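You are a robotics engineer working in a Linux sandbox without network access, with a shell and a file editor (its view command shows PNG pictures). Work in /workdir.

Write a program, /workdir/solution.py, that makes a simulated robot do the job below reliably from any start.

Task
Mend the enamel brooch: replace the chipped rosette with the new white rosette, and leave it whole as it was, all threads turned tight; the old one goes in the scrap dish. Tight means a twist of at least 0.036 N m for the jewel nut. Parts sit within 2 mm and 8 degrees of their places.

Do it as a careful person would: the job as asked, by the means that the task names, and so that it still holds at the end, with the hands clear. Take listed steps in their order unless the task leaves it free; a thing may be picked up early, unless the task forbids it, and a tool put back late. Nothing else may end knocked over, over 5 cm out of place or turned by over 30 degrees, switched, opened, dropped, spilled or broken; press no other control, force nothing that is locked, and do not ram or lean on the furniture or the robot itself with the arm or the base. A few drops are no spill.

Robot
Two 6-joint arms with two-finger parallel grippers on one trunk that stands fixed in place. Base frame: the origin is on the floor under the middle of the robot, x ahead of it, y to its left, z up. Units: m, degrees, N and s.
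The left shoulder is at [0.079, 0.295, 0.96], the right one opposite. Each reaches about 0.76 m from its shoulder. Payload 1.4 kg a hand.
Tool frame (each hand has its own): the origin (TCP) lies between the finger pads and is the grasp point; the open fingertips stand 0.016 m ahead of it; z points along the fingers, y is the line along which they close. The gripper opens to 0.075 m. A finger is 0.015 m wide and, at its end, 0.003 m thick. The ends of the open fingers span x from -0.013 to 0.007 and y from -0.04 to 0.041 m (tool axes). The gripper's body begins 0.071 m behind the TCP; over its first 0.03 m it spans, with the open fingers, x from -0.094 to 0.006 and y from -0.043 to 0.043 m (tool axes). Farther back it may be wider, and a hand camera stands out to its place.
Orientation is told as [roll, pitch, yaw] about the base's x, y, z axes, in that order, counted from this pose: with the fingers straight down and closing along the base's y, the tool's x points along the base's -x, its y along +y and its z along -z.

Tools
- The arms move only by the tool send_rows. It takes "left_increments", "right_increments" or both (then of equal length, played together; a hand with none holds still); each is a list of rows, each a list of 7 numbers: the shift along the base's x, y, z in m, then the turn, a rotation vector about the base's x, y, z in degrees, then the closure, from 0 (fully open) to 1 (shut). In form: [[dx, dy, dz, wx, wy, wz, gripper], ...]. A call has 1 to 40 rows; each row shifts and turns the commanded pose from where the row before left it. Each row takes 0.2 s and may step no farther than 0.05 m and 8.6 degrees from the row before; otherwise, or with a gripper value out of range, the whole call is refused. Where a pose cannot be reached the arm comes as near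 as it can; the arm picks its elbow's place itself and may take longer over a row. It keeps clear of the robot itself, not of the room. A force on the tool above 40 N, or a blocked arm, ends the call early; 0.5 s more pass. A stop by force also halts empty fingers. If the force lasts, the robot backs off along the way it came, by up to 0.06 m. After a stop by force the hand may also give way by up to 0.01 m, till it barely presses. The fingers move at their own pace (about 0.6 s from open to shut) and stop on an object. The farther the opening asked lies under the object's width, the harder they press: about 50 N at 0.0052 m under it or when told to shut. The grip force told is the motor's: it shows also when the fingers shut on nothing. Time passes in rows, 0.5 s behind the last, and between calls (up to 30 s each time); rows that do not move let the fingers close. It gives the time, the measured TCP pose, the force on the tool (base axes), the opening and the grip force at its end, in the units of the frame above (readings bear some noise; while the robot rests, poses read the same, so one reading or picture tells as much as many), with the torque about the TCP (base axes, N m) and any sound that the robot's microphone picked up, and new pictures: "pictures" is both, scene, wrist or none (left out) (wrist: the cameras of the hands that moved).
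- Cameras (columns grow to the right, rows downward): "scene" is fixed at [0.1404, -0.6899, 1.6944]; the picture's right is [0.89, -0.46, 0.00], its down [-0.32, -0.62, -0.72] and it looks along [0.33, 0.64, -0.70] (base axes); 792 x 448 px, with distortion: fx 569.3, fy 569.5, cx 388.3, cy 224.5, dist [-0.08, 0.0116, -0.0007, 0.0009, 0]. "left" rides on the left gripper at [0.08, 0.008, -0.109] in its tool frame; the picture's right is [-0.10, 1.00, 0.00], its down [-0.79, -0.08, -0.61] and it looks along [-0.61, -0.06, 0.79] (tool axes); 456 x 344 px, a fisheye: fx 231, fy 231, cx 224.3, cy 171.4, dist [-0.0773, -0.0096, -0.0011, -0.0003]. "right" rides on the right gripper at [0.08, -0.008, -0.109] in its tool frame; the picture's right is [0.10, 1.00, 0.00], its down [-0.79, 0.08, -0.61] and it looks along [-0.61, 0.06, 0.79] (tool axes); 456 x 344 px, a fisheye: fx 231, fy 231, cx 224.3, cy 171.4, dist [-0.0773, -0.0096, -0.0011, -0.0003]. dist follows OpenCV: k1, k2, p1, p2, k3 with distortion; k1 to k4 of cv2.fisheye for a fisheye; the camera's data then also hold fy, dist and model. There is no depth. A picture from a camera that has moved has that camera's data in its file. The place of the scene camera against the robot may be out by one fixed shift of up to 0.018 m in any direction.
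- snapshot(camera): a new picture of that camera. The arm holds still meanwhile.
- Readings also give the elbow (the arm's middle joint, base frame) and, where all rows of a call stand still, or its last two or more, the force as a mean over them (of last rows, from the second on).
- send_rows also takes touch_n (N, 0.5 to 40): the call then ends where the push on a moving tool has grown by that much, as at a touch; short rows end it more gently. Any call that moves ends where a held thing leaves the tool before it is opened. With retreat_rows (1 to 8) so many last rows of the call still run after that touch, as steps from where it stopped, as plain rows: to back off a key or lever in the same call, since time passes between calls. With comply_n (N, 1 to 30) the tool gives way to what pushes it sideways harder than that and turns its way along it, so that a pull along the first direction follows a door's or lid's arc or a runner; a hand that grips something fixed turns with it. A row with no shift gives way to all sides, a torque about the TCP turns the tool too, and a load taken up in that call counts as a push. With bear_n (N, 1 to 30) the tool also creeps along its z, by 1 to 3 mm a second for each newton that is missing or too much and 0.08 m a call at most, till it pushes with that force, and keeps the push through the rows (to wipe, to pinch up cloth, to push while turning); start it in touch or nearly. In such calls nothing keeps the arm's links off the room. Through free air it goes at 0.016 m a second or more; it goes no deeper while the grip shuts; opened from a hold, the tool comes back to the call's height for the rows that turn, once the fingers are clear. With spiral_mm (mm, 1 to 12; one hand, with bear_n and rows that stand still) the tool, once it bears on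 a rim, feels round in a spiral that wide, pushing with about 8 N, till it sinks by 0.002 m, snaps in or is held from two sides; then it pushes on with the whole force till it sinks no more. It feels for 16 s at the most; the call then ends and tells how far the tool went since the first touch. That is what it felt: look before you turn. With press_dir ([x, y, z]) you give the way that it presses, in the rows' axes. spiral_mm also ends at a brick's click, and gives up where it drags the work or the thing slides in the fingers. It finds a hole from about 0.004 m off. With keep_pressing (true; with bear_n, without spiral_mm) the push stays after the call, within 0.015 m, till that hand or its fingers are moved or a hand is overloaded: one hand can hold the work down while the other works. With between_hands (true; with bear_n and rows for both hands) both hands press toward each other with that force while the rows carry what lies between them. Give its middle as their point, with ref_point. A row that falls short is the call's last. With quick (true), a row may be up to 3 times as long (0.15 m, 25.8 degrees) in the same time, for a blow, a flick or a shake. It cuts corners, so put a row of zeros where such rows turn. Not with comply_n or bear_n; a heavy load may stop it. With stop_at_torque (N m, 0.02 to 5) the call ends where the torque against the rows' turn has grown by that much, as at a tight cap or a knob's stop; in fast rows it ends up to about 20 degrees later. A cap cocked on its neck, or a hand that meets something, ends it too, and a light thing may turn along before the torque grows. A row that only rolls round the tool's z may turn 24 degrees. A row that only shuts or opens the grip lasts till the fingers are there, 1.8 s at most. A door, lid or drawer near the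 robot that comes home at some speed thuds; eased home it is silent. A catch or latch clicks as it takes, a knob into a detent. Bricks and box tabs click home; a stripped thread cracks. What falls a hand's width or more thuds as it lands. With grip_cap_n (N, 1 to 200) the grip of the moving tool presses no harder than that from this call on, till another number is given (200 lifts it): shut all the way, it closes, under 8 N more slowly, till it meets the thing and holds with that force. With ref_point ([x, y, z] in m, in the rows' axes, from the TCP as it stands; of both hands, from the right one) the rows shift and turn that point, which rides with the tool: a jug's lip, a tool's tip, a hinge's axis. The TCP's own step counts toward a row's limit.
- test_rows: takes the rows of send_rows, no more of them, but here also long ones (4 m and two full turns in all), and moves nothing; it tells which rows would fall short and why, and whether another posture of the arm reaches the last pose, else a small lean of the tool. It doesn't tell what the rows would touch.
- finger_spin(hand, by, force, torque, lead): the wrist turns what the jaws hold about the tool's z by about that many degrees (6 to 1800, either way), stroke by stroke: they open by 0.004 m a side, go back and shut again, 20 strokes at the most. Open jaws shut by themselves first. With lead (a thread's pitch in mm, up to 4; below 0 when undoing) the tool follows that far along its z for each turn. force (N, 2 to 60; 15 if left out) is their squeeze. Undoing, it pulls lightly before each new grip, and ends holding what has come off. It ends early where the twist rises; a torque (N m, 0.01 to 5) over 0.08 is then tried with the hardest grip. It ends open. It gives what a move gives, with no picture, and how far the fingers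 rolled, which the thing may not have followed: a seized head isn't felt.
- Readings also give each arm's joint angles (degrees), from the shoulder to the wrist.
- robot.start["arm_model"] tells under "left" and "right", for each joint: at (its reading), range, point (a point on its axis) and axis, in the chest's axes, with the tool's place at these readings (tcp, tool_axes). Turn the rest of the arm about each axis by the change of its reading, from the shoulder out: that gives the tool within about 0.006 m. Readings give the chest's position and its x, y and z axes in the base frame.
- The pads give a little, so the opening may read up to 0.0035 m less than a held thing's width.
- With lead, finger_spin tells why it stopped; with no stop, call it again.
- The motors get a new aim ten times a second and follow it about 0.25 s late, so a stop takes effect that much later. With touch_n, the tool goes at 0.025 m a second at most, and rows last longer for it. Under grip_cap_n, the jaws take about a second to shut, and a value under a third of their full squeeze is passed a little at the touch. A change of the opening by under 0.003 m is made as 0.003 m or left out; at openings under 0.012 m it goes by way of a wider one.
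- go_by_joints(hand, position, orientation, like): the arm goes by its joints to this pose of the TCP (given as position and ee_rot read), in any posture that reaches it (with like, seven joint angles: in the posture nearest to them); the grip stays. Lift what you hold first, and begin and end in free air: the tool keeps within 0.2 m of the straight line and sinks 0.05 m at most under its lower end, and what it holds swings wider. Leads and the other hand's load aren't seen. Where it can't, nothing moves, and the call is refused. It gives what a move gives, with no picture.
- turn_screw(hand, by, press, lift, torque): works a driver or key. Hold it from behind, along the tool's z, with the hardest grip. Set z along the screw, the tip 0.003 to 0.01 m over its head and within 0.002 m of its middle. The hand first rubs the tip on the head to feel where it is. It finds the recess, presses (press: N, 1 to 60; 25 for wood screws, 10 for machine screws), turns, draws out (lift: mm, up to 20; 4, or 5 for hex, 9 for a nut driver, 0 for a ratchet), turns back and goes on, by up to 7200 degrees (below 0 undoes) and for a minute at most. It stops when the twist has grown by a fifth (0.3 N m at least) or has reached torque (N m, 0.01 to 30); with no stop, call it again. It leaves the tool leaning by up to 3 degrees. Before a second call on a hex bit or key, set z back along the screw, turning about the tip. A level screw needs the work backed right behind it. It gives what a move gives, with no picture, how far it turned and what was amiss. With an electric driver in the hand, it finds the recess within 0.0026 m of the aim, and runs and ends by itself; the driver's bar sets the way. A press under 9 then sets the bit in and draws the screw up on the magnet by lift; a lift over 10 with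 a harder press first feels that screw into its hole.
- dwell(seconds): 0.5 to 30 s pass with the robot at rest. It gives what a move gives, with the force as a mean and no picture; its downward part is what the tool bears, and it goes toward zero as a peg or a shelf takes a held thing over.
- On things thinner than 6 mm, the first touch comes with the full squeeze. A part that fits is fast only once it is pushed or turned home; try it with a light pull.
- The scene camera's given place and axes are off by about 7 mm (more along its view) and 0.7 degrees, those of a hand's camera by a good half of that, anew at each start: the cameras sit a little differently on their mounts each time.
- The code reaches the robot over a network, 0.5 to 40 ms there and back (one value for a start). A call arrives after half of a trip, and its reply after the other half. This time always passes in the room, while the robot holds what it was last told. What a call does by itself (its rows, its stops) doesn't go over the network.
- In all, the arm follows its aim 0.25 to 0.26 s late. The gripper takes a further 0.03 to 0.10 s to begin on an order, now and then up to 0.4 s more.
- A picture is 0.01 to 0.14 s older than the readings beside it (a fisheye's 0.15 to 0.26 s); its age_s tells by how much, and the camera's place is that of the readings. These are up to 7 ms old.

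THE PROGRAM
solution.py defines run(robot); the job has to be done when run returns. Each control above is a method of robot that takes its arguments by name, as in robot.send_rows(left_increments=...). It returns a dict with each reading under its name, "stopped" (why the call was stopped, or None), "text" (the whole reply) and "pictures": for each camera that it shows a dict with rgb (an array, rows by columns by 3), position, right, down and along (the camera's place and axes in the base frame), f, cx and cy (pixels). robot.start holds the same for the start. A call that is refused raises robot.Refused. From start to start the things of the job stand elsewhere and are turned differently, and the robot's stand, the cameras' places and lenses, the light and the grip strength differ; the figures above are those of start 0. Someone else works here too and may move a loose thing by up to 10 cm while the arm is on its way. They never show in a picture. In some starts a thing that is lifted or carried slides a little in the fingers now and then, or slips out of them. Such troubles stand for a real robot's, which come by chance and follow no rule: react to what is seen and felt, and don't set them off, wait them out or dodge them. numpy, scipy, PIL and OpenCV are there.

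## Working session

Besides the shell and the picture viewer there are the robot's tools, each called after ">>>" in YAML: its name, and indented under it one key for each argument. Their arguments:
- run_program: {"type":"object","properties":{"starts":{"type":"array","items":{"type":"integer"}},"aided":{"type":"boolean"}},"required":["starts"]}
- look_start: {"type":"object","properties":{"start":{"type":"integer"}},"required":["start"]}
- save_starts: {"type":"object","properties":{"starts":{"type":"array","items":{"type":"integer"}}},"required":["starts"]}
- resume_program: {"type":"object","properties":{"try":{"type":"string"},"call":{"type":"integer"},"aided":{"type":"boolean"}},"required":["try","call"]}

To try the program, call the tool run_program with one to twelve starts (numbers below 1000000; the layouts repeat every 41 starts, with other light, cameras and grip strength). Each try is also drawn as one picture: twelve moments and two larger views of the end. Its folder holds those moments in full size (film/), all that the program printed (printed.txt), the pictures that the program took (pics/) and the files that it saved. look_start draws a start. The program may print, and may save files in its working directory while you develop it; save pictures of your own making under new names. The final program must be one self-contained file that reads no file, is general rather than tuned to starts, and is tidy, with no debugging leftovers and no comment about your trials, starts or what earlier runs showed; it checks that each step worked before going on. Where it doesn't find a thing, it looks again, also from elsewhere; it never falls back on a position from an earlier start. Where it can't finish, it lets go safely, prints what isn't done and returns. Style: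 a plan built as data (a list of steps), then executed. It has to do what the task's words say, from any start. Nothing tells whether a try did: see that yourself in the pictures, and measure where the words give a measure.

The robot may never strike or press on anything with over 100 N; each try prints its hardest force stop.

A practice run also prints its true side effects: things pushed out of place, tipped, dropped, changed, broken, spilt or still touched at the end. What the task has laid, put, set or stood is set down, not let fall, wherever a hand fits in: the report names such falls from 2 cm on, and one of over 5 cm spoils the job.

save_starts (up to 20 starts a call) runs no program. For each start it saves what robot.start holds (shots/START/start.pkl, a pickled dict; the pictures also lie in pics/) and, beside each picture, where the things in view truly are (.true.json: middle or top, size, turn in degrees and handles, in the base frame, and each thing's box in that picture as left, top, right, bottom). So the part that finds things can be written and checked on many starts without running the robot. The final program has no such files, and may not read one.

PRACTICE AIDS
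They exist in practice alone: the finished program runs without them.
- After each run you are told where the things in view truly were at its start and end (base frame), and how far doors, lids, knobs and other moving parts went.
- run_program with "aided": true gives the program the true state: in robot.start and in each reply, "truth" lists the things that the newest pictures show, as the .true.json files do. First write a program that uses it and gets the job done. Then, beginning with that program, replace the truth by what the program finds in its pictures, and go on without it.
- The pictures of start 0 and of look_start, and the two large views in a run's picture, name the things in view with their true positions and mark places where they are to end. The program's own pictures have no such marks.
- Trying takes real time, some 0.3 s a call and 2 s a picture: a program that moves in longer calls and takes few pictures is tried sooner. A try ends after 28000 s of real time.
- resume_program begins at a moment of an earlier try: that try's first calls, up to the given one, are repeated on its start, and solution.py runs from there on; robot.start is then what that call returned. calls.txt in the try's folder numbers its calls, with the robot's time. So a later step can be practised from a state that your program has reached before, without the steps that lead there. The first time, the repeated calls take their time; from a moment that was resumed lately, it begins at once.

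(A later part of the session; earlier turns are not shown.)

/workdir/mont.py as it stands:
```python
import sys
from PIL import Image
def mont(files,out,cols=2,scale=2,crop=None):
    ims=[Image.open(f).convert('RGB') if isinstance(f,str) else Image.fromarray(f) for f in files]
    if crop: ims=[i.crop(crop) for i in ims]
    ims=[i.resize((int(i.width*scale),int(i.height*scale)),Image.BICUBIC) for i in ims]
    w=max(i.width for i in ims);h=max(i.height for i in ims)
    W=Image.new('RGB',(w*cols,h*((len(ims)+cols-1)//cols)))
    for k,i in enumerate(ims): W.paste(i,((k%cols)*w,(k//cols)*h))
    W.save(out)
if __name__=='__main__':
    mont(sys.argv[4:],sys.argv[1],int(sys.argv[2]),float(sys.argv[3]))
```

```bash
cd /workdir; cat src/f_job.py src/z_dev.py
```

```text
# ---------------------------------------------------------------- the job

SEAT = .027                 # height of the brooch's disc, on which the stack lies
POST = .022                 # length of the post above the disc
TURNS = 6                   # of the nut on its thread
PITCH = .0006
SAFE = .072                 # fingertips at this height clear everything on the board
SQUEEZE = 15.               # newtons; at this grip the nut slips in the fingers once it is well tight
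FINGER_HALF_WIDTH = .0065
LEANS = (0, 6, 10, 14, 18)

LYING = np.array([.002, .002, .0002, .5, .5, 6])        # how far a pose may be from where it was last seen
IN_HAND = np.array([.002, .002, .0003, 1, 1, 8])
LIFTED = np.array([.002, .002, .004, 3, 3, 6])


class Slipped(Trouble):
    """The thing has left the fingers or slid in them."""


class Thing:
    def __init__(self, name, shape, level=None):
        self.name, self.shape = name, shape
        self.level = level              # its place in the brooch's stack
        self.pose = None                # on the board, as last seen
        self.on_post = False
        self.angle = None               # of its petals on the finished brooch

    @property
    def place(self):
        return self.pose[:3, 3]


def level(T):
    return shift(*T[:3, 3]) @ turn("z", yaw_of(T))


def finger_points(opening):
    """Points all over both fingers, in the tool's frame."""
    t = np.linspace(0, 1, 6)[:, None, None, None]
    points = np.vstack([(b[None, :, None] * t + b[None, None, :] * (1 - t)).reshape(-1, 3) for b in FINGER_BODIES])
    points = np.unique(points, axis=0) + [0, opening / 2, 0]
    return np.vstack([points, points * [1, -1, 1]])


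class Mender:
    def __init__(self, robot):
        self.robot, self.arm = robot, None
        self.things = {thing.name: thing for thing in (
            Thing("back", BACK), Thing("chipped rosette", WHITE, 0), Thing("new rosette", WHITE, 0),
            Thing("pink rosette", PINK, 1), Thing("yellow rosette", YELLOW, 2), Thing("jewel nut", NUT, 3),
            Thing("dish", DISH))}
        self.back, self.nut, self.dish = (self.things[name] for name in ("back", "jewel nut", "dish"))
        self.held = self.grasp = self.in_hand = None    # the thing, its pose in the tool when taken, and now
        self.picture = None
        self.sink = .002

    # -- seeing

    def cover(self, over=-1., but=None):
        """Pixels of the last picture that are covered by things higher than `over`."""
        mask = np.zeros(self.picture.hidden.shape, bool)
        for thing in self.things.values():
            T = self.arm.tool @ self.in_hand if thing is self.held else thing.pose
            if T is not None and thing is not but and T[2, 3] > over:
                mask |= self.picture.outline(self.arm.tool @ self.arm.mount, apply(T, thing.shape.corners()))
        return grow(mask, 1)

    def look(self, may_leave=False):
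        """Takes a picture and updates the hand's pose, the brooch and what is held. Tells if the board showed."""
        picture = self.picture = self.arm.snapshot()
        picture.covered = self.cover()
        found = self.arm.register(picture)
        if not found:
            self.arm.jostled()
            found = self.arm.register(picture)
        log_look(self, found)
        if not found and may_leave:
            return self.find_board()
        picture.balance(MAT_POINTS)
        if self.held:
            self.see_held()
        if found and self.back.pose is not None:
            self.see_brooch()
        return found

    def see(self, thing, sigma=LYING, guess=None):
        """Where a thing shows close to where it was, or None."""
        guess = thing.pose if guess is None else guess
        covered = self.cover(guess[2, 3] + .002 * (thing is not self.back) - .001, thing)
        T, share = thing.shape.fit(self.picture, guess, sigma, covered)
        log_fit(self, thing, T, share)
        return T if share > .55 else None

    def follow_up(self, thing):
        T = self.see(thing)
        if T is not None:
            thing.pose = shift(*T[:2, 3], thing.place[2]) @ turn("z", yaw_of(T))
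        return T is not None

    def see_brooch(self):
        if self.follow_up(self.back):
            for thing in self.things.values():
                if thing.on_post:
                    thing.pose[:2, 3] = self.back.place[:2]

    def see_held(self):
        tool = self.arm.tool
        T = self.see(self.held, IN_HAND, tool @ self.grasp)
        if T is not None:
            self.in_hand = inv(tool) @ T
        self.held.pose = tool @ self.in_hand

    def search(self, thing):
        """Looks for a thing anywhere in the last picture."""
        picture, shape, last = self.picture, thing.shape, thing.pose
        covered, eye = self.cover(but=thing), picture.camera[:3, 3]
        if shape is DISH:
            T, score = DISH.find(picture, covered)
            log_fit(self, thing, T, score)
            thing.pose = T if score > .02 else last
            return score > .02
        best = (None, .7)
        for ray in shape.likely_places(picture, covered):
            for z in {self.support(eye + ray), 0}:
                guess = shift(*(eye + ray * (z + shape.face - eye[2]) / ray[2])[:2], z)
                found = shape.fit_any_turn(picture, guess, np.array([.004, .004, .0003, 1, 1, 12]), covered)
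                if abs(self.support(found[0][:3, 3]) - z) < .001:
                    best = max(best, found, key=lambda f: f[1])
        if best[0] is None:
            return False
        yaw = 0 if last is None else yaw_of(last)
        thing.pose = shift(*best[0][:3, 3]) @ turn("z", yaw + wrap(yaw_of(best[0]) - yaw, shape.period))
        log_fit(self, thing, thing.pose, best[1])
        return True

    def support(self, point):
        """The height of what a small thing at this place lies on."""
        if np.linalg.norm(PEGS - point[:2], axis=1).min() < PEG_RADIUS:
            return PEG_HEIGHT
        if self.dish.pose is not None and (np.abs(apply(inv(self.dish.pose), point)[:2]) < DISH.half).all():
            return DISH.floor
        return 0. if (np.abs(point[:2]) < BOARD).all() else -.009

    def lookouts(self, near=(0, 0)):
        """Poses from which the board is seen well, the one nearest to a place first."""
        spots = [(min(near[0], 0) - .03, .7 * near[1], .11), (-.05, 0, .16), (-.05, .1, .13), (-.05, -.1, .13)]
        for spot in map(np.array, spots):
            for lean in (0, 10, 20, 30):
                target = grip_pose(spot, self.arm.heading(spot) / 2, lean)
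                if self.arm.ease([target]) > 5:
                    yield target
                    break

    def find_board(self):
        """Finds the board anew from above."""
        for target in self.lookouts():
            self.travel(target)
            picture = self.picture = self.arm.snapshot()
            if self.arm.relocate(picture):
                picture.balance(MAT_POINTS)
                return True
        raise Trouble("the brooch board is not to be seen")

    def find(self, thing):
        """Makes sure where a loose thing is, looking from several places if need be."""
        near = (0, 0) if thing.pose is None else thing.place[:2]
        for target in [None, *self.lookouts(near)]:
            if target is not None:
                self.travel(target)
                self.look(may_leave=True)
            if thing.pose is not None and thing.shape is not DISH and self.follow_up(thing) or self.search(thing):
                return
        raise Trouble(f"the {thing.name} is not to be seen")

    # -- moving

    def check_grip(self):
        if self.held and self.arm.opening < 1.5 * self.held.shape.radius:
            name, self.held = self.held.name, None
            raise Slipped(f"the {name} slipped out of the fingers")

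    def travel(self, target):
        """Goes to a pose, over the top of everything unless it is straight above or below."""
        arm = self.arm
        here, there = arm.tip, apply(target, TIP)
        if np.linalg.norm((there - here)[:2]) > .008 or abs(wrap(hand_yaw(target) - hand_yaw(arm.tool))) > 10:
            if here[2] < SAFE - .006:
                arm.go(shift(z=SAFE - here[2]) @ arm.tool, .012)
            if there[2] < SAFE - .006:
                arm.go(shift(z=SAFE - there[2]) @ target)
                self.check_grip()
                self.look(may_leave=True)
        arm.go(target, .02 if there[2] > SAFE - .006 else .008)
        self.check_grip()

    def align(self, goal, across, height, watch=None, point=TIP, rounds=6, free=True):
        """Looks and nudges in turn until the tool is at goal(), which follows what the pictures show."""
        for _ in range(rounds):
            self.look()
            if watch and not self.follow_up(watch) and not watch.on_post:
                return False
            log_align(self, goal(), point)
            if self.arm.is_near(goal(), across, height, point=point):
                return True
            self.arm.creep(goal(), .7 * across, .7 * height, point=point, free=free, tries=4)
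            self.check_grip()
        return self.arm.is_near(goal(), 2 * across, 2 * height, 3, point)

    def grip_at(self, T, yaw, lean, above=.0012):
        """The tool's pose for gripping a thing at T, with the fingers' lowest corner just above its foot."""
        return grip_pose(T[:3, 3] + UP * (above + self.sink + FINGER_HALF_WIDTH * np.sin(np.radians(lean))), yaw, lean)

    def room(self, tool, opening, but):
        """How far the fingers at this pose keep from the other things on the board."""
        points = apply(tool, finger_points(opening))
        posts = [(peg, PEG_RADIUS, PEG_HEIGHT) for peg in PEGS if np.linalg.norm(peg - but.place[:2]) > PEG_RADIUS]
        posts += [(t.place[:2], t.shape.radius, t.place[2] + t.shape.height) for t in self.things.values()
                  if t.pose is not None and t not in (but, self.back, self.dish, self.held)]
        posts += [((0, 0), .034, SEAT), ((0, 0), .003, SEAT + POST), ((-.029, .019), .013, SEAT),
                  ((-.029, -.019), .013, SEAT)]
        gaps = [np.maximum(np.linalg.norm(points[:, :2] - middle, axis=1) - radius, points[:, 2] - top)
                for middle, radius, top in posts]
        in_dish = apply(inv(self.dish.pose), points)
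        gaps.append(np.maximum(np.abs((np.abs(in_dish[:, :2]) - DISH.half + .003).max(1)) - .003,
                               in_dish[:, 2] - DISH.height))
        return np.min(gaps)

    def span(self, thing):
        """The opening with which the fingers go round a thing."""
        return min(2 * thing.shape.radius + .016, OPENING)

    def choose_grip(self, thing, goal=None):
        """Hand yaw and lean for taking a thing between two petals each side, and for bringing it to a goal."""
        shape, choices = thing.shape, []
        step, first = (15, 0) if shape is NUT else (shape.period, yaw_of(thing.pose) + shape.period / 2 - 90)
        for yaw in wrap(first + np.arange(0, 360, step)):
            for lean in LEANS:
                tool = self.grip_at(thing.pose, yaw, lean)
                tools = [tool] + ([] if goal is None else [goal @ inv(thing.pose) @ tool])
                ease = self.arm.ease(tools + [shift(z=.04) @ t for t in tools])
                if ease > 3:
                    room = 1 if thing.on_post else self.room(tool, self.span(thing), thing)
                    awry = sum(abs(wrap(hand_yaw(t) - self.arm.heading(t[:3, 3]) / 2)) for t in tools) / len(tools)
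                    choices.append((lean + awry / 5 + max(20 - ease, 0) + max(.006 - room, 0) * 6000, yaw, lean))
        if not choices:
            raise Trouble(f"the {thing.name} is out of the arm's reach")
        return min(choices)[1:]

    def close_on(self, thing, squeeze=SQUEEZE):
        self.arm.shut(squeeze)
        self.arm.jostled()
        if not 1.65 * thing.shape.radius < self.arm.opening < 2 * thing.shape.radius + .002:
            self.arm.set_opening(self.span(thing))
            raise Slipped(f"the fingers missed the {thing.name}")

    def hold(self, thing):
        """Notes how the thing, which still stands on its support, sits between the shut fingers."""
        self.look()
        T = self.see(thing, LYING * [1, 1, 1, 1, 1, 2])
        T = thing.pose if T is None else shift(*T[:2, 3], thing.place[2]) @ turn("z", yaw_of(T))
        self.held, thing.on_post = thing, False
        self.grasp = self.in_hand = inv(self.arm.tool) @ T

    def take(self, thing, goal=None):
        """Grips a thing and lifts it clear."""
        arm = self.arm
        if not thing.on_post:
            self.find(thing)
        yaw, lean = self.choose_grip(thing, goal)
        log("take", thing.name, yaw, lean)
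        yaw -= yaw_of(thing.pose) * (thing.shape is not NUT)

        def grip():
            return self.grip_at(thing.pose, yaw + yaw_of(thing.pose) * (thing.shape is not NUT), lean)

        hover = shift(z=thing.shape.height + .008)
        self.rise()
        arm.set_opening(self.span(thing))
        self.travel(shift(z=.004) @ hover @ grip())
        if not self.align(lambda: hover @ grip(), .002, .003, thing):
            raise Slipped(f"the {thing.name} is not where it was")
        arm.creep(shift(z=.002) @ grip(), .001, .001)
        if not self.align(grip, .0008, .0006, thing):
            raise Slipped(f"the fingers did not get round the {thing.name}")
        threaded = thing.on_post
        self.close_on(thing)
        self.hold(thing)
        if threaded:
            self.slide_to(SEAT + POST + .004)
        self.rise()

    def rise(self):
        if self.arm.tip[2] < SAFE - .006:
            self.arm.go(shift(z=SAFE - self.arm.tip[2]) @ self.arm.tool, .008)
        self.check_grip()

    def carrying(self, T):
        """The tool's pose at which the held thing is at T."""
        return T @ inv(self.in_hand)

    def over_post(self, z, aside=(0, 0)):
        """The pose of the held thing on the post's axis at this height, turned as it is now."""
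        return shift(*(self.back.place[:2] + aside), z) @ turn("z", yaw_of(self.held.pose))

    def slide_to(self, z):
        """Slides the held thing along the post in short stretches, keeping it centred."""
        arm, point = self.arm, self.in_hand[:3, 3]
        for _ in range(8):
            now = self.held.place[2]
            if abs(z - now) < .0008 or now > z > SEAT + POST:
                break
            arm.creep(self.carrying(self.over_post(now + np.clip(z - now, -.008, .008))), .0007, .0006,
                      point=point, free=False, stride=.003, tries=3)
            self.check_grip()
            arm.jostled()
            self.look()
            log("slide", self.held.place * 1e3)
        return self.held.place[2]

    def release(self):
        thing, self.held = self.held, None
        self.arm.set_opening(min(self.arm.opening + .012, OPENING))
        self.arm.jostled()
        return thing

    def set_down(self, T):
< truncated lines 328-372 >
...o hand yaws between which the nut is turned."""
        middle = self.arm.heading(self.nut.place)
        for lean, half in ((10, 90), (10, 75), (13, 75), (16, 70), (19, 60), (22, 45)):
            yaws = middle + np.linspace(-half, half, 5)
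            if self.arm.ease([self.grip_at(self.nut.pose, yaw, lean) for yaw in yaws]) > 12:
                return lean, middle - half, middle + half
        raise Trouble("the nut is out of the arm's reach")

    def grip_nut(self, yaw, lean, squeeze=SQUEEZE):
        """Swings the open fingers round the nut to this yaw and shuts them on it."""
        def grip():
            return self.grip_at(self.nut.pose, yaw, lean)

        arm = self.arm
        arm.set_opening(.036)
        if np.linalg.norm(arm.miss(grip())[:3]) < .006:
            arm.go(grip(), free=False)
        else:
            self.travel(shift(z=.02) @ grip())
            self.align(lambda: shift(z=.014) @ grip(), .002, .003)
        if not self.align(grip, .0008, .0008):
            raise Slipped("the fingers did not get round the nut")
        self.close_on(self.nut, squeeze)

    def turn_nut(self, to_yaw, rise=0., **options):
        """Turns the gripped nut about the post up to this hand yaw. Gives the angle gone."""
        arm, axis = self.arm, shift(*self.back.place)
        before = hand_yaw(arm.tool)
        ahead = arm.heading(self.back.place)
        angle = wrap(to_yaw - ahead) - wrap(before - ahead)
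        target = shift(z=rise) @ axis @ turn("z", angle) @ inv(axis) @ arm.tool
        arm.go(target, free=False, point=apply(inv(arm.tool), self.nut.place), **options)
        arm.jostled()
        gone = wrap(hand_yaw(arm.tool) - ahead) - wrap(before - ahead)
        log_turn(self, angle, gone)
        self.nut.pose = shift(z=PITCH * gone / 360) @ self.nut.pose
        return gone

    def comes_off(self):
        """Pulls the gripped nut up a little and tells whether the brooch stayed behind."""
        arm, start = self.arm, self.arm.tool
        arm.creep(shift(z=.004) @ start, .001, .0008, free=False, stride=.002, tries=3)
        self.look()
        rosette = self.things["pink rosette"]
        lifted = self.see(rosette, LIFTED, shift(z=.002) @ rosette.pose)
        risen = (arm.tool - start)[2, 3]
        log("pull", risen * 1e3, None if lifted is None else (lifted[:3, 3] - rosette.place) * 1e3)
        if lifted is not None and lifted[2, 3] - rosette.place[2] < risen / 2:
            return True
        arm.creep(shift(z=-.0005) @ start, .001, .0006, free=False, stride=.003, tries=3)
        return False

    # -- the steps

    def survey(self):
        """Finds the board, chooses the nearer arm, and measures the camera, the brooch and the loose things."""
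        arms = [Arm(self.robot, side) for side in ("left", "right")]
        for seer in arms[::-1]:
            seer.finger_pictures[0].hide_hand(seer.mount, 8)
            if seer.find_board(seer.finger_pictures[0]):
                break
        else:
            raise Trouble("the brooch board is not to be seen")
        board = inv(seer.base)
        arm, idle = sorted(arms, key=lambda a: np.linalg.norm(a.pivots[0] - board[:3, 3]))
        idle.park()
        self.arm = arm
        arm.start_tracking(inv(board))
        arm.go(next(t for t in self.lookouts() if t[2, 3] > .15))
        arm.calibrate()
        self.find_board()
        self.back.pose = shift(z=SEAT)
        stack = [thing for thing in self.things.values() if thing.level is not None and "new" not in thing.name]
        for thing in stack:
            thing.pose, thing.on_post = shift(z=SEAT + thing.level * WHITE.height), True
        for name in ("dish", "new rosette"):
            self.find(self.things[name])
        lean = next(lean for lean in LEANS if arm.ease([grip_pose(SAFE * UP, 0, lean)]) > 10)
        arm.set_opening(.03)
        self.travel(grip_pose([0, 0, .09], 0, lean))
        arm.calibrate()
        arm.set_opening(.05)
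        self.travel(grip_pose([0, 0, SAFE], 0, lean))
        arm.calibrate()
        self.look(may_leave=True)
        if not self.follow_up(self.back):
            raise Trouble("the brooch is not in its holder")
        for thing in stack[:3]:
            T, share = thing.shape.fit_any_turn(self.picture, thing.pose, LYING * [.3, .3, 1, 1, 1, 2],
                                                self.cover(thing.place[2] + .001))
            log_fit(self, thing, T, share)
            if share < .5:
                raise Trouble(f"the {thing.name} is not to be seen on the brooch")
            thing.pose = thing.pose @ turn("z", yaw_of(T))
            thing.angle = yaw_of(T) - yaw_of(self.back.pose)
        self.things["new rosette"].angle = self.things["chipped rosette"].angle

    def unscrew(self, name):
        lean, low, high = self.stroke_range()
        log("strokes", lean, low, high)
        turned = 0.
        while turned < 360 * (TURNS + 3):
            left = 360 * TURNS + 60 - turned
            start = low if left > 1.6 * (high - low) or left < high - low else high - (left - .8 * (high - low))
            self.grip_nut(start, lean, SQUEEZE if turned else 2 * SQUEEZE)
            last = left < high - low
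            if last:
                self.hold(self.nut)
            turned += self.turn_nut(high, .0005 * last)
            if last and self.comes_off():
                return self.rise()
            self.held, self.nut.on_post = None, True
        raise Trouble("the nut does not come off")

    def lay_aside(self, name):
        thing = self.things[name]
        if self.held is not thing:
            self.take(thing)
        self.set_down(self.free_spot())
        self.find(thing)

    def scrap(self, name):
        thing = self.things[name]
        if self.held is not thing:
            self.take(thing)
        for _ in range(3):
            was = self.dish.place.copy()
            self.travel(shift(z=SAFE) @ self.carrying(self.dish_spot()))
            self.look(may_leave=True)
            self.find(self.dish)
            if np.linalg.norm(self.dish.place - was) < .012:
                break
        self.set_down(self.dish_spot())
        self.find(thing)
        if self.support(thing.place) != DISH.floor:
            raise Slipped(f"the {name} is not in the dish")

    def dish_spot(self):
        """The pose for the held rosette in the dish, tilted no more than the arm's reach demands."""
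        thing, choices = self.held, []
        ahead = self.arm.heading(self.dish.place)
        for tilt in range(0, 31, 5):
            for yaw in range(-180, 180, 15):
                lift = DISH.floor + (thing.shape.radius + .003) * np.sin(np.radians(tilt))
                spot = shift(*self.dish.place[:2], lift) @ turn("z", ahead) @ turn("y", -tilt) @ turn("z", yaw)
                tool = self.carrying(spot)
                ease = self.arm.ease([tool, shift(z=SAFE) @ tool])
                if ease > 3:
                    room = self.room(tool, self.arm.opening + .008, thing)
                    awry = abs(wrap(hand_yaw(tool) - ahead / 2))
                    cost = tilt + awry / 10 + max(12 - ease, 0) + max(.008 - room, 0) * 3000
                    choices.append((cost, len(choices), spot, tilt, hand_yaw(tool), ease, room))
        if not choices:
            raise Trouble("the dish is out of the arm's reach")
        log("dish spot", min(choices)[3:])
        return min(choices)[2]

    def meet_post(self, yaw, depth):
        """Brings the held thing's hole over the post and lowers it until the post is `depth` inside."""
        arm, top = self.arm, SEAT + POST
        self.travel(self.carrying(shift(*self.back.place[:2], top + .02) @ turn("z", yaw)))
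        for aside in [(0, 0), (0, 0), *(.0011 * ring(np.radians([0, 180, 90, 270]))[:, :2]),
                      *(.002 * ring(np.radians([0, 180, 60, 240, 120, 300]))[:, :2])]:
            def over(z):
                return self.carrying(shift(*(self.back.place[:2] + aside), z) @ turn("z", yaw))

            point = self.in_hand[:3, 3]
            self.align(lambda: over(top + .002), .0005, .001, point=point)
            log("over post", aside)
            arm.creep(over(top - depth - .001), .0006, .0006, point=point, free=False, stride=.003, tries=2)
            self.check_grip()
            self.look()
            log("pushed", self.held.place * 1e3)
            if self.held.place[2] < top - depth / 2 - .0003:
                return
            arm.creep(over(top + .002), .001, .001, point=point, free=False)
        raise Slipped(f"the {self.held.name} does not go on the post")

    def thread_on(self, name):
        thing, seat = self.things[name], SEAT + self.things[name].level * WHITE.height
        self.find(thing)
        yaw = yaw_of(thing.pose) + wrap(thing.angle + thing.level * 1.5 + 1 - yaw_of(thing.pose), thing.shape.period)
        if self.held is not thing:
            self.take(thing, shift(z=seat) @ turn("z", yaw))
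        self.meet_post(yaw, .003)
        z = self.slide_to(seat)
        self.release()
        thing.pose, thing.on_post = shift(*self.back.place[:2], seat) @ turn("z", yaw_of(thing.pose)), True
        self.rise()
        self.look(may_leave=True)
        if not self.follow_up(thing):
            raise Trouble(f"the {name} does not sit on the brooch")

    def screw_on(self, name):
        nut, seat = self.nut, SEAT + 3 * WHITE.height
        self.take(nut, shift(z=seat) @ turn("z", yaw_of(nut.pose)))
        self.meet_post(yaw_of(nut.pose), .0016)
        lean, low, high = self.stroke_range()
        turned = self.turn_nut(hand_yaw(self.arm.tool) - 60, -.001)
        self.look()
        log("first turn", self.held.place * 1e3)
        if self.comes_off():
            raise Trouble("the nut does not take")
        self.release()
        nut.pose, nut.on_post = shift(*self.back.place[:2], seat + TURNS * PITCH), True
        while turned > -360 * (TURNS + .6):
            self.grip_nut(high, lean)
            turned += self.turn_nut(low, -.0005)
            log("turned", turned)
        self.arm.set_opening(.036)

    def withdraw(self):
        self.rise()
        self.look()
        for thing in self.things.values():
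            if thing.on_post:
                self.follow_up(thing)
        self.arm.go(shift(z=.08) @ self.arm.tool)


PLAN = [
    (Mender.survey,),
    (Mender.unscrew, "jewel nut"),
    (Mender.lay_aside, "jewel nut"),
    (Mender.lay_aside, "yellow rosette"),
    (Mender.lay_aside, "pink rosette"),
    (Mender.scrap, "chipped rosette"),
    (Mender.thread_on, "new rosette"),
    (Mender.thread_on, "pink rosette"),
    (Mender.thread_on, "yellow rosette"),
    (Mender.screw_on, "jewel nut"),
    (Mender.withdraw,),
]


def run(robot):
    mender = Mender(robot)
    for step, *arguments in PLAN:
        log("=====", step.__name__, *arguments)
        step(mender, *arguments)


# ---- development only
import pickle as _pickle, time as _time, traceback as _tb, os as _os
class Logged:
    def __init__(s, robot):
        s._r = robot; s.Refused = robot.Refused; s.old = []
        if globals().get('RESUME'):
            s.old = _pickle.load(open('/workdir/runs/%s/log.pkl' % RESUME[0], 'rb'))[:RESUME[1] + 1]
        s.start = s.old[0][2] if s.old else robot.start
        s.log = [('start', None, s.start)]; s.last = s.start
    def __getattr__(s, name):
        def f(**k):
            if len(s.log) < len(s.old):
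                n, kk, o = s.old[len(s.log)]
                assert n == name, ('replay differs', len(s.log), n, name)
                if kk != k: print('REPLAY ARGS DIFFER', len(s.log))
                s.log.append((n, kk, o)); s.last = o
                if len(s.log) == len(s.old): print('---- live from here')
                if isinstance(o, str): raise s.Refused(o)
                return o
            try: o = getattr(s._r, name)(**k)
            except s.Refused as e:
                s.log.append((name, k, str(e))); print('REFUSED', e); raise
            if o.get('stopped'): print('STOPPED', o['stopped'])
            for l in o['text'].split('\n'):
                if l and not l.startswith(('left', 'right', 'chest', 'time', 'picture')) and name != 'snapshot': print('   TEXT', len(s.log), l[:200])
            s.log.append((name, k, o)); s.last = o
            return o
        return f
NOTES = []
class Until(Exception): pass
def until(n):
    if len(ROBOT.log) - 1 >= n: raise Until
def mark(*a, **k): NOTES.append((len(ROBOT.log) - 1, a, k))
def truth(name):
    for _, _, o in ROBOT.log[::-1]:
        for t in o.get('truth', []) if isinstance(o, dict) else []:
            if t['name'] == name and 'centre' in t: return t
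def tr(*names):
    o = [o for _, _, o in ROBOT.log if isinstance(o, dict) and o.get('truth')]
    if not o: return ''
    b = np.array([t for t in ROBOT.start['truth'] if t['name'] == 'brooch board'][0]['centre']) - [0, 0, .007]
    return ' | '.join('%s %s y%d t%s' % (t['name'].split()[0], np.round((t['centre'] - b) * 1e3).astype(int), t.get('yaw'), t.get('tilt'))
                      for n in names for t in o[-1]['truth'] if t['name'].startswith(n) and 'centre' in t)
def log(*a):
    if 'ROBOT' in globals(): print(len(ROBOT.log) - 1, *[np.round(x, 2) if isinstance(x, (float, tuple)) else x for x in a], '\n      ' + tr(*WATCH) if a[0] in ('=====', 'pushed', 'slide', 'pull', 'over post', 'turned', 'first turn') and tr(*WATCH) else '')
WATCH = ('jewel', 'yellow', 'pink', 'chipped', 'new', 'brooch back', 'brooch board')
def log_look(m, ok):
    a, p = m.arm, m.picture
    mark('look', camera=p.camera, mount=a.mount, tag='', things={k: None if t.pose is None else t.pose.copy() for k, t in m.things.items()}, held=m.held and m.held.name)
    log('look', ok, '%.2f' % p.share, 'tip', a.tip * 1e3, 'tilt %.1f yaw %.1f open %.1f' % (180 - tilt_of(a.tool), hand_yaw(a.tool), a.opening * 1e3), 'jump', p.jump[:3] * 1e3 if ok else '')
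def log_fit(m, t, T, share):
    if T is not None: log('     fit', t.name, T[:3, 3] * 1e3, 'yaw %.1f tilt %.1f share %.2f' % (yaw_of(T), tilt_of(T), share), *(('in hand', (apply(inv(m.arm.tool), T[:3, 3]) - TIP) * 1e3) if t is m.held else ()))
def log_align(m, T, point): log('     miss', m.arm.miss(T, point) * [1e3, 1e3, 1e3, 1, 1, 1])
def log_turn(m, angle, gone):
    a = m.arm; r = a.reading; s = a.side
    log('TURN %.1f gone %.1f' % (angle, gone), 'tip', a.tip * 1e3, 'F', np.array(r[s + '_ft_force']), 'T', np.array(r[s + '_wrist_torque']), 'open %.1f grip %.1f' % (a.opening * 1e3, r[s + '_grip_force']), 'cmd-q', a.command - a.bias - a.q, r['stopped'])
_run = run
def run(robot):
    global ROBOT
    ROBOT = Logged(robot); t = _time.time()
    np.set_printoptions(precision=2, suppress=True, linewidth=200)
    try: _run(ROBOT)
    except Until: pass
    finally:
        _pickle.dump(ROBOT.log, open('log.pkl', 'wb')); _pickle.dump(NOTES, open('notes.pkl', 'wb'))
        print('real', round(_time.time() - t), 'cpu', round(_time.process_time()), 'calls', len(ROBOT.log))
```

```bash
cd /workdir; sed -n 322,378p src/f_job.py; cat replay.py; cat lp.py; ls runs
```

```text
        thing, self.held = self.held, None
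        self.arm.set_opening(min(self.arm.opening + .012, OPENING))
        self.arm.jostled()
        return thing

    def set_down(self, T):
        """Lowers the held thing to the pose T until it stands, and lets go."""
        arm, point = self.arm, self.in_hand[:3, 3]
        self.travel(shift(z=.016) @ self.carrying(T))
        self.align(lambda: shift(z=.006) @ self.carrying(T), .002, .002, point=point)
        arm.creep(shift(z=-.0005) @ self.carrying(T), .002, .0006, point=point, free=False, stride=.003, tries=3)
        self.check_grip()
        self.look()
        thing = self.release()
        thing.pose = shift(*thing.place[:2], self.support(thing.place)) @ turn("z", yaw_of(thing.pose))
        self.rise()
        self.look(may_leave=True)

    def free_spot(self):
        """A pose on the mat for the held thing, with room for the fingers and within easy reach."""
        thing, choices = self.held, []
        for x in np.arange(-.075, .03, .015):
            for y in np.arange(-.18, .181, .015):
                spot = shift(x, y, 0) @ turn("z", yaw_of(thing.pose))
                tool = self.carrying(spot)
                room = min(self.room(tool, self.span(thing), thing), self.gap_round(spot, thing))
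                if room > .004:
                    choices.append((np.hypot(x, y) + 6 * max(.018 - room, 0), len(choices), spot))
        best = (np.inf, None)
        for cost, _, spot in sorted(choices):
            if cost < best[0]:
                ease = self.arm.ease([self.carrying(spot), shift(z=SAFE) @ self.carrying(spot)])
                best = min(best, (cost + .005 * max(20 - ease, 0) if ease > 3 else np.inf, spot), key=lambda b: b[0])
        if best[1] is None:
            raise Trouble(f"there is no free spot for the {thing.name}")
        return best[1]

    def gap_round(self, T, thing):
        """How far a thing at T keeps from all others."""
        discs = [(peg, PEG_RADIUS) for peg in PEGS] + [((0, 0), .034), ((-.029, .019), .013), ((-.029, -.019), .013)]
        discs += [(t.place[:2], t.shape.radius + .004) for t in self.things.values()
                  if t.pose is not None and t not in (thing, self.back, self.dish)]
        gaps = [np.linalg.norm(T[:2, 3] - middle) - radius for middle, radius in discs]
        gaps.append((np.abs(apply(inv(self.dish.pose), T[:3, 3])[:2]) - DISH.half).max())
        gaps.append((MAT - np.abs(T[:2, 3])).min() + .008)
        return min(gaps) - thing.shape.radius

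    # -- the nut

    def stroke_range(self):
        """The lean and the two hand yaws between which the nut is turned."""
        middle = self.arm.heading(self.nut.place)
        for lean, half in ((10, 90), (10, 75), (13, 75), (16, 70), (19, 60), (22, 45)):
            yaws = middle + np.linspace(-half, half, 5)
            if self.arm.ease([self.grip_at(self.nut.pose, yaw, lean) for yaw in yaws]) > 12:
                return lean, middle - half, middle + half
        raise Trouble("the nut is out of the arm's reach")
import sys,pickle,io,contextlib,os,numpy as np
def replay(run,hook=None,sol=None,quiet=True):
    f=sol or ('/workdir/runs/%s/solution.py'%run if os.path.exists('/workdir/runs/%s/solution.py'%run) else '/workdir/runs/%s/sol.py'%run)
    g={'__name__':'x'}; exec(compile(open(f).read(),f,'exec'),g)
    g['RESUME']=(run,10**6)
    class Robot:
        class Refused(Exception): pass
        def __getattr__(s,n): raise g['Until']
    if hook: hook(g)
    cwd=os.getcwd(); os.makedirs('/tmp/rp',exist_ok=True); os.chdir('/tmp/rp')
    try:
        with contextlib.redirect_stdout(io.StringIO() if quiet else sys.stdout): g['run'](Robot())
    except Exception as e: print('ended',repr(e))
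    os.chdir(cwd); return g
def sends(run):
    D=[]
    def hook(g):
        A=g['Arm']; send=A.send; nudge=A.nudge
        def s2(self,commands,**o):
            d=dict(i=len(g['ROBOT'].log),side=self.side,q0=self.q.copy(),c0=self.command.copy(),cmds=np.array(commands),bias=self.bias.copy(),pulse=self.pulse.copy(),fr=self.friction.copy(),nudge=getattr(self,'_n',None),closure=self.closure,z=self.tip[2],play=self.play.copy())
            self._n=None; r=send(self,commands,**o); d['q1']=self.q.copy(); d['ok']=r; d['t']=self.reading['time']; d['F']=np.r_[self.reading[self.side+'_ft_force'],self.reading[self.side+'_wrist_torque']]; D.append(d); return r
        def n2(self,change,free=True,harder=0.):
            self._n=(change.copy(),free,harder+0*change); return nudge(self,change,free,harder)
        A.send=s2; A.nudge=n2
    replay(run,hook); return D
if __name__=='__main__':
    D=sends(sys.argv[1]); pickle.dump(D,open('runs/%s/sends.pkl'%sys.argv[1],'wb')); print(len(D))
import pickle,sys,numpy as np
from mont import mont
def load(run): return pickle.load(open('runs/%s/log.pkl'%run,'rb'))
def img(log,i,side=None):
    P=log[i][2]['pictures']; return P[side or list(P)[0]]['rgb']
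if __name__=='__main__':
    log=load(sys.argv[1]); crop=eval(sys.argv[5]) if len(sys.argv)>5 else None
    mont([img(log,int(i)) for i in sys.argv[4].split(',')],'my/v.png',int(sys.argv[2]),float(sys.argv[3]),crop)
002_start1
005_start2
006_start3
007_start2
008_start2
009_start2
010_start2
011_start2
012_start2
013_start2
014_start2
015_start2
016_start2
017_start2
018_start2
019_start2
020_start2
021_start2
022_start2
```

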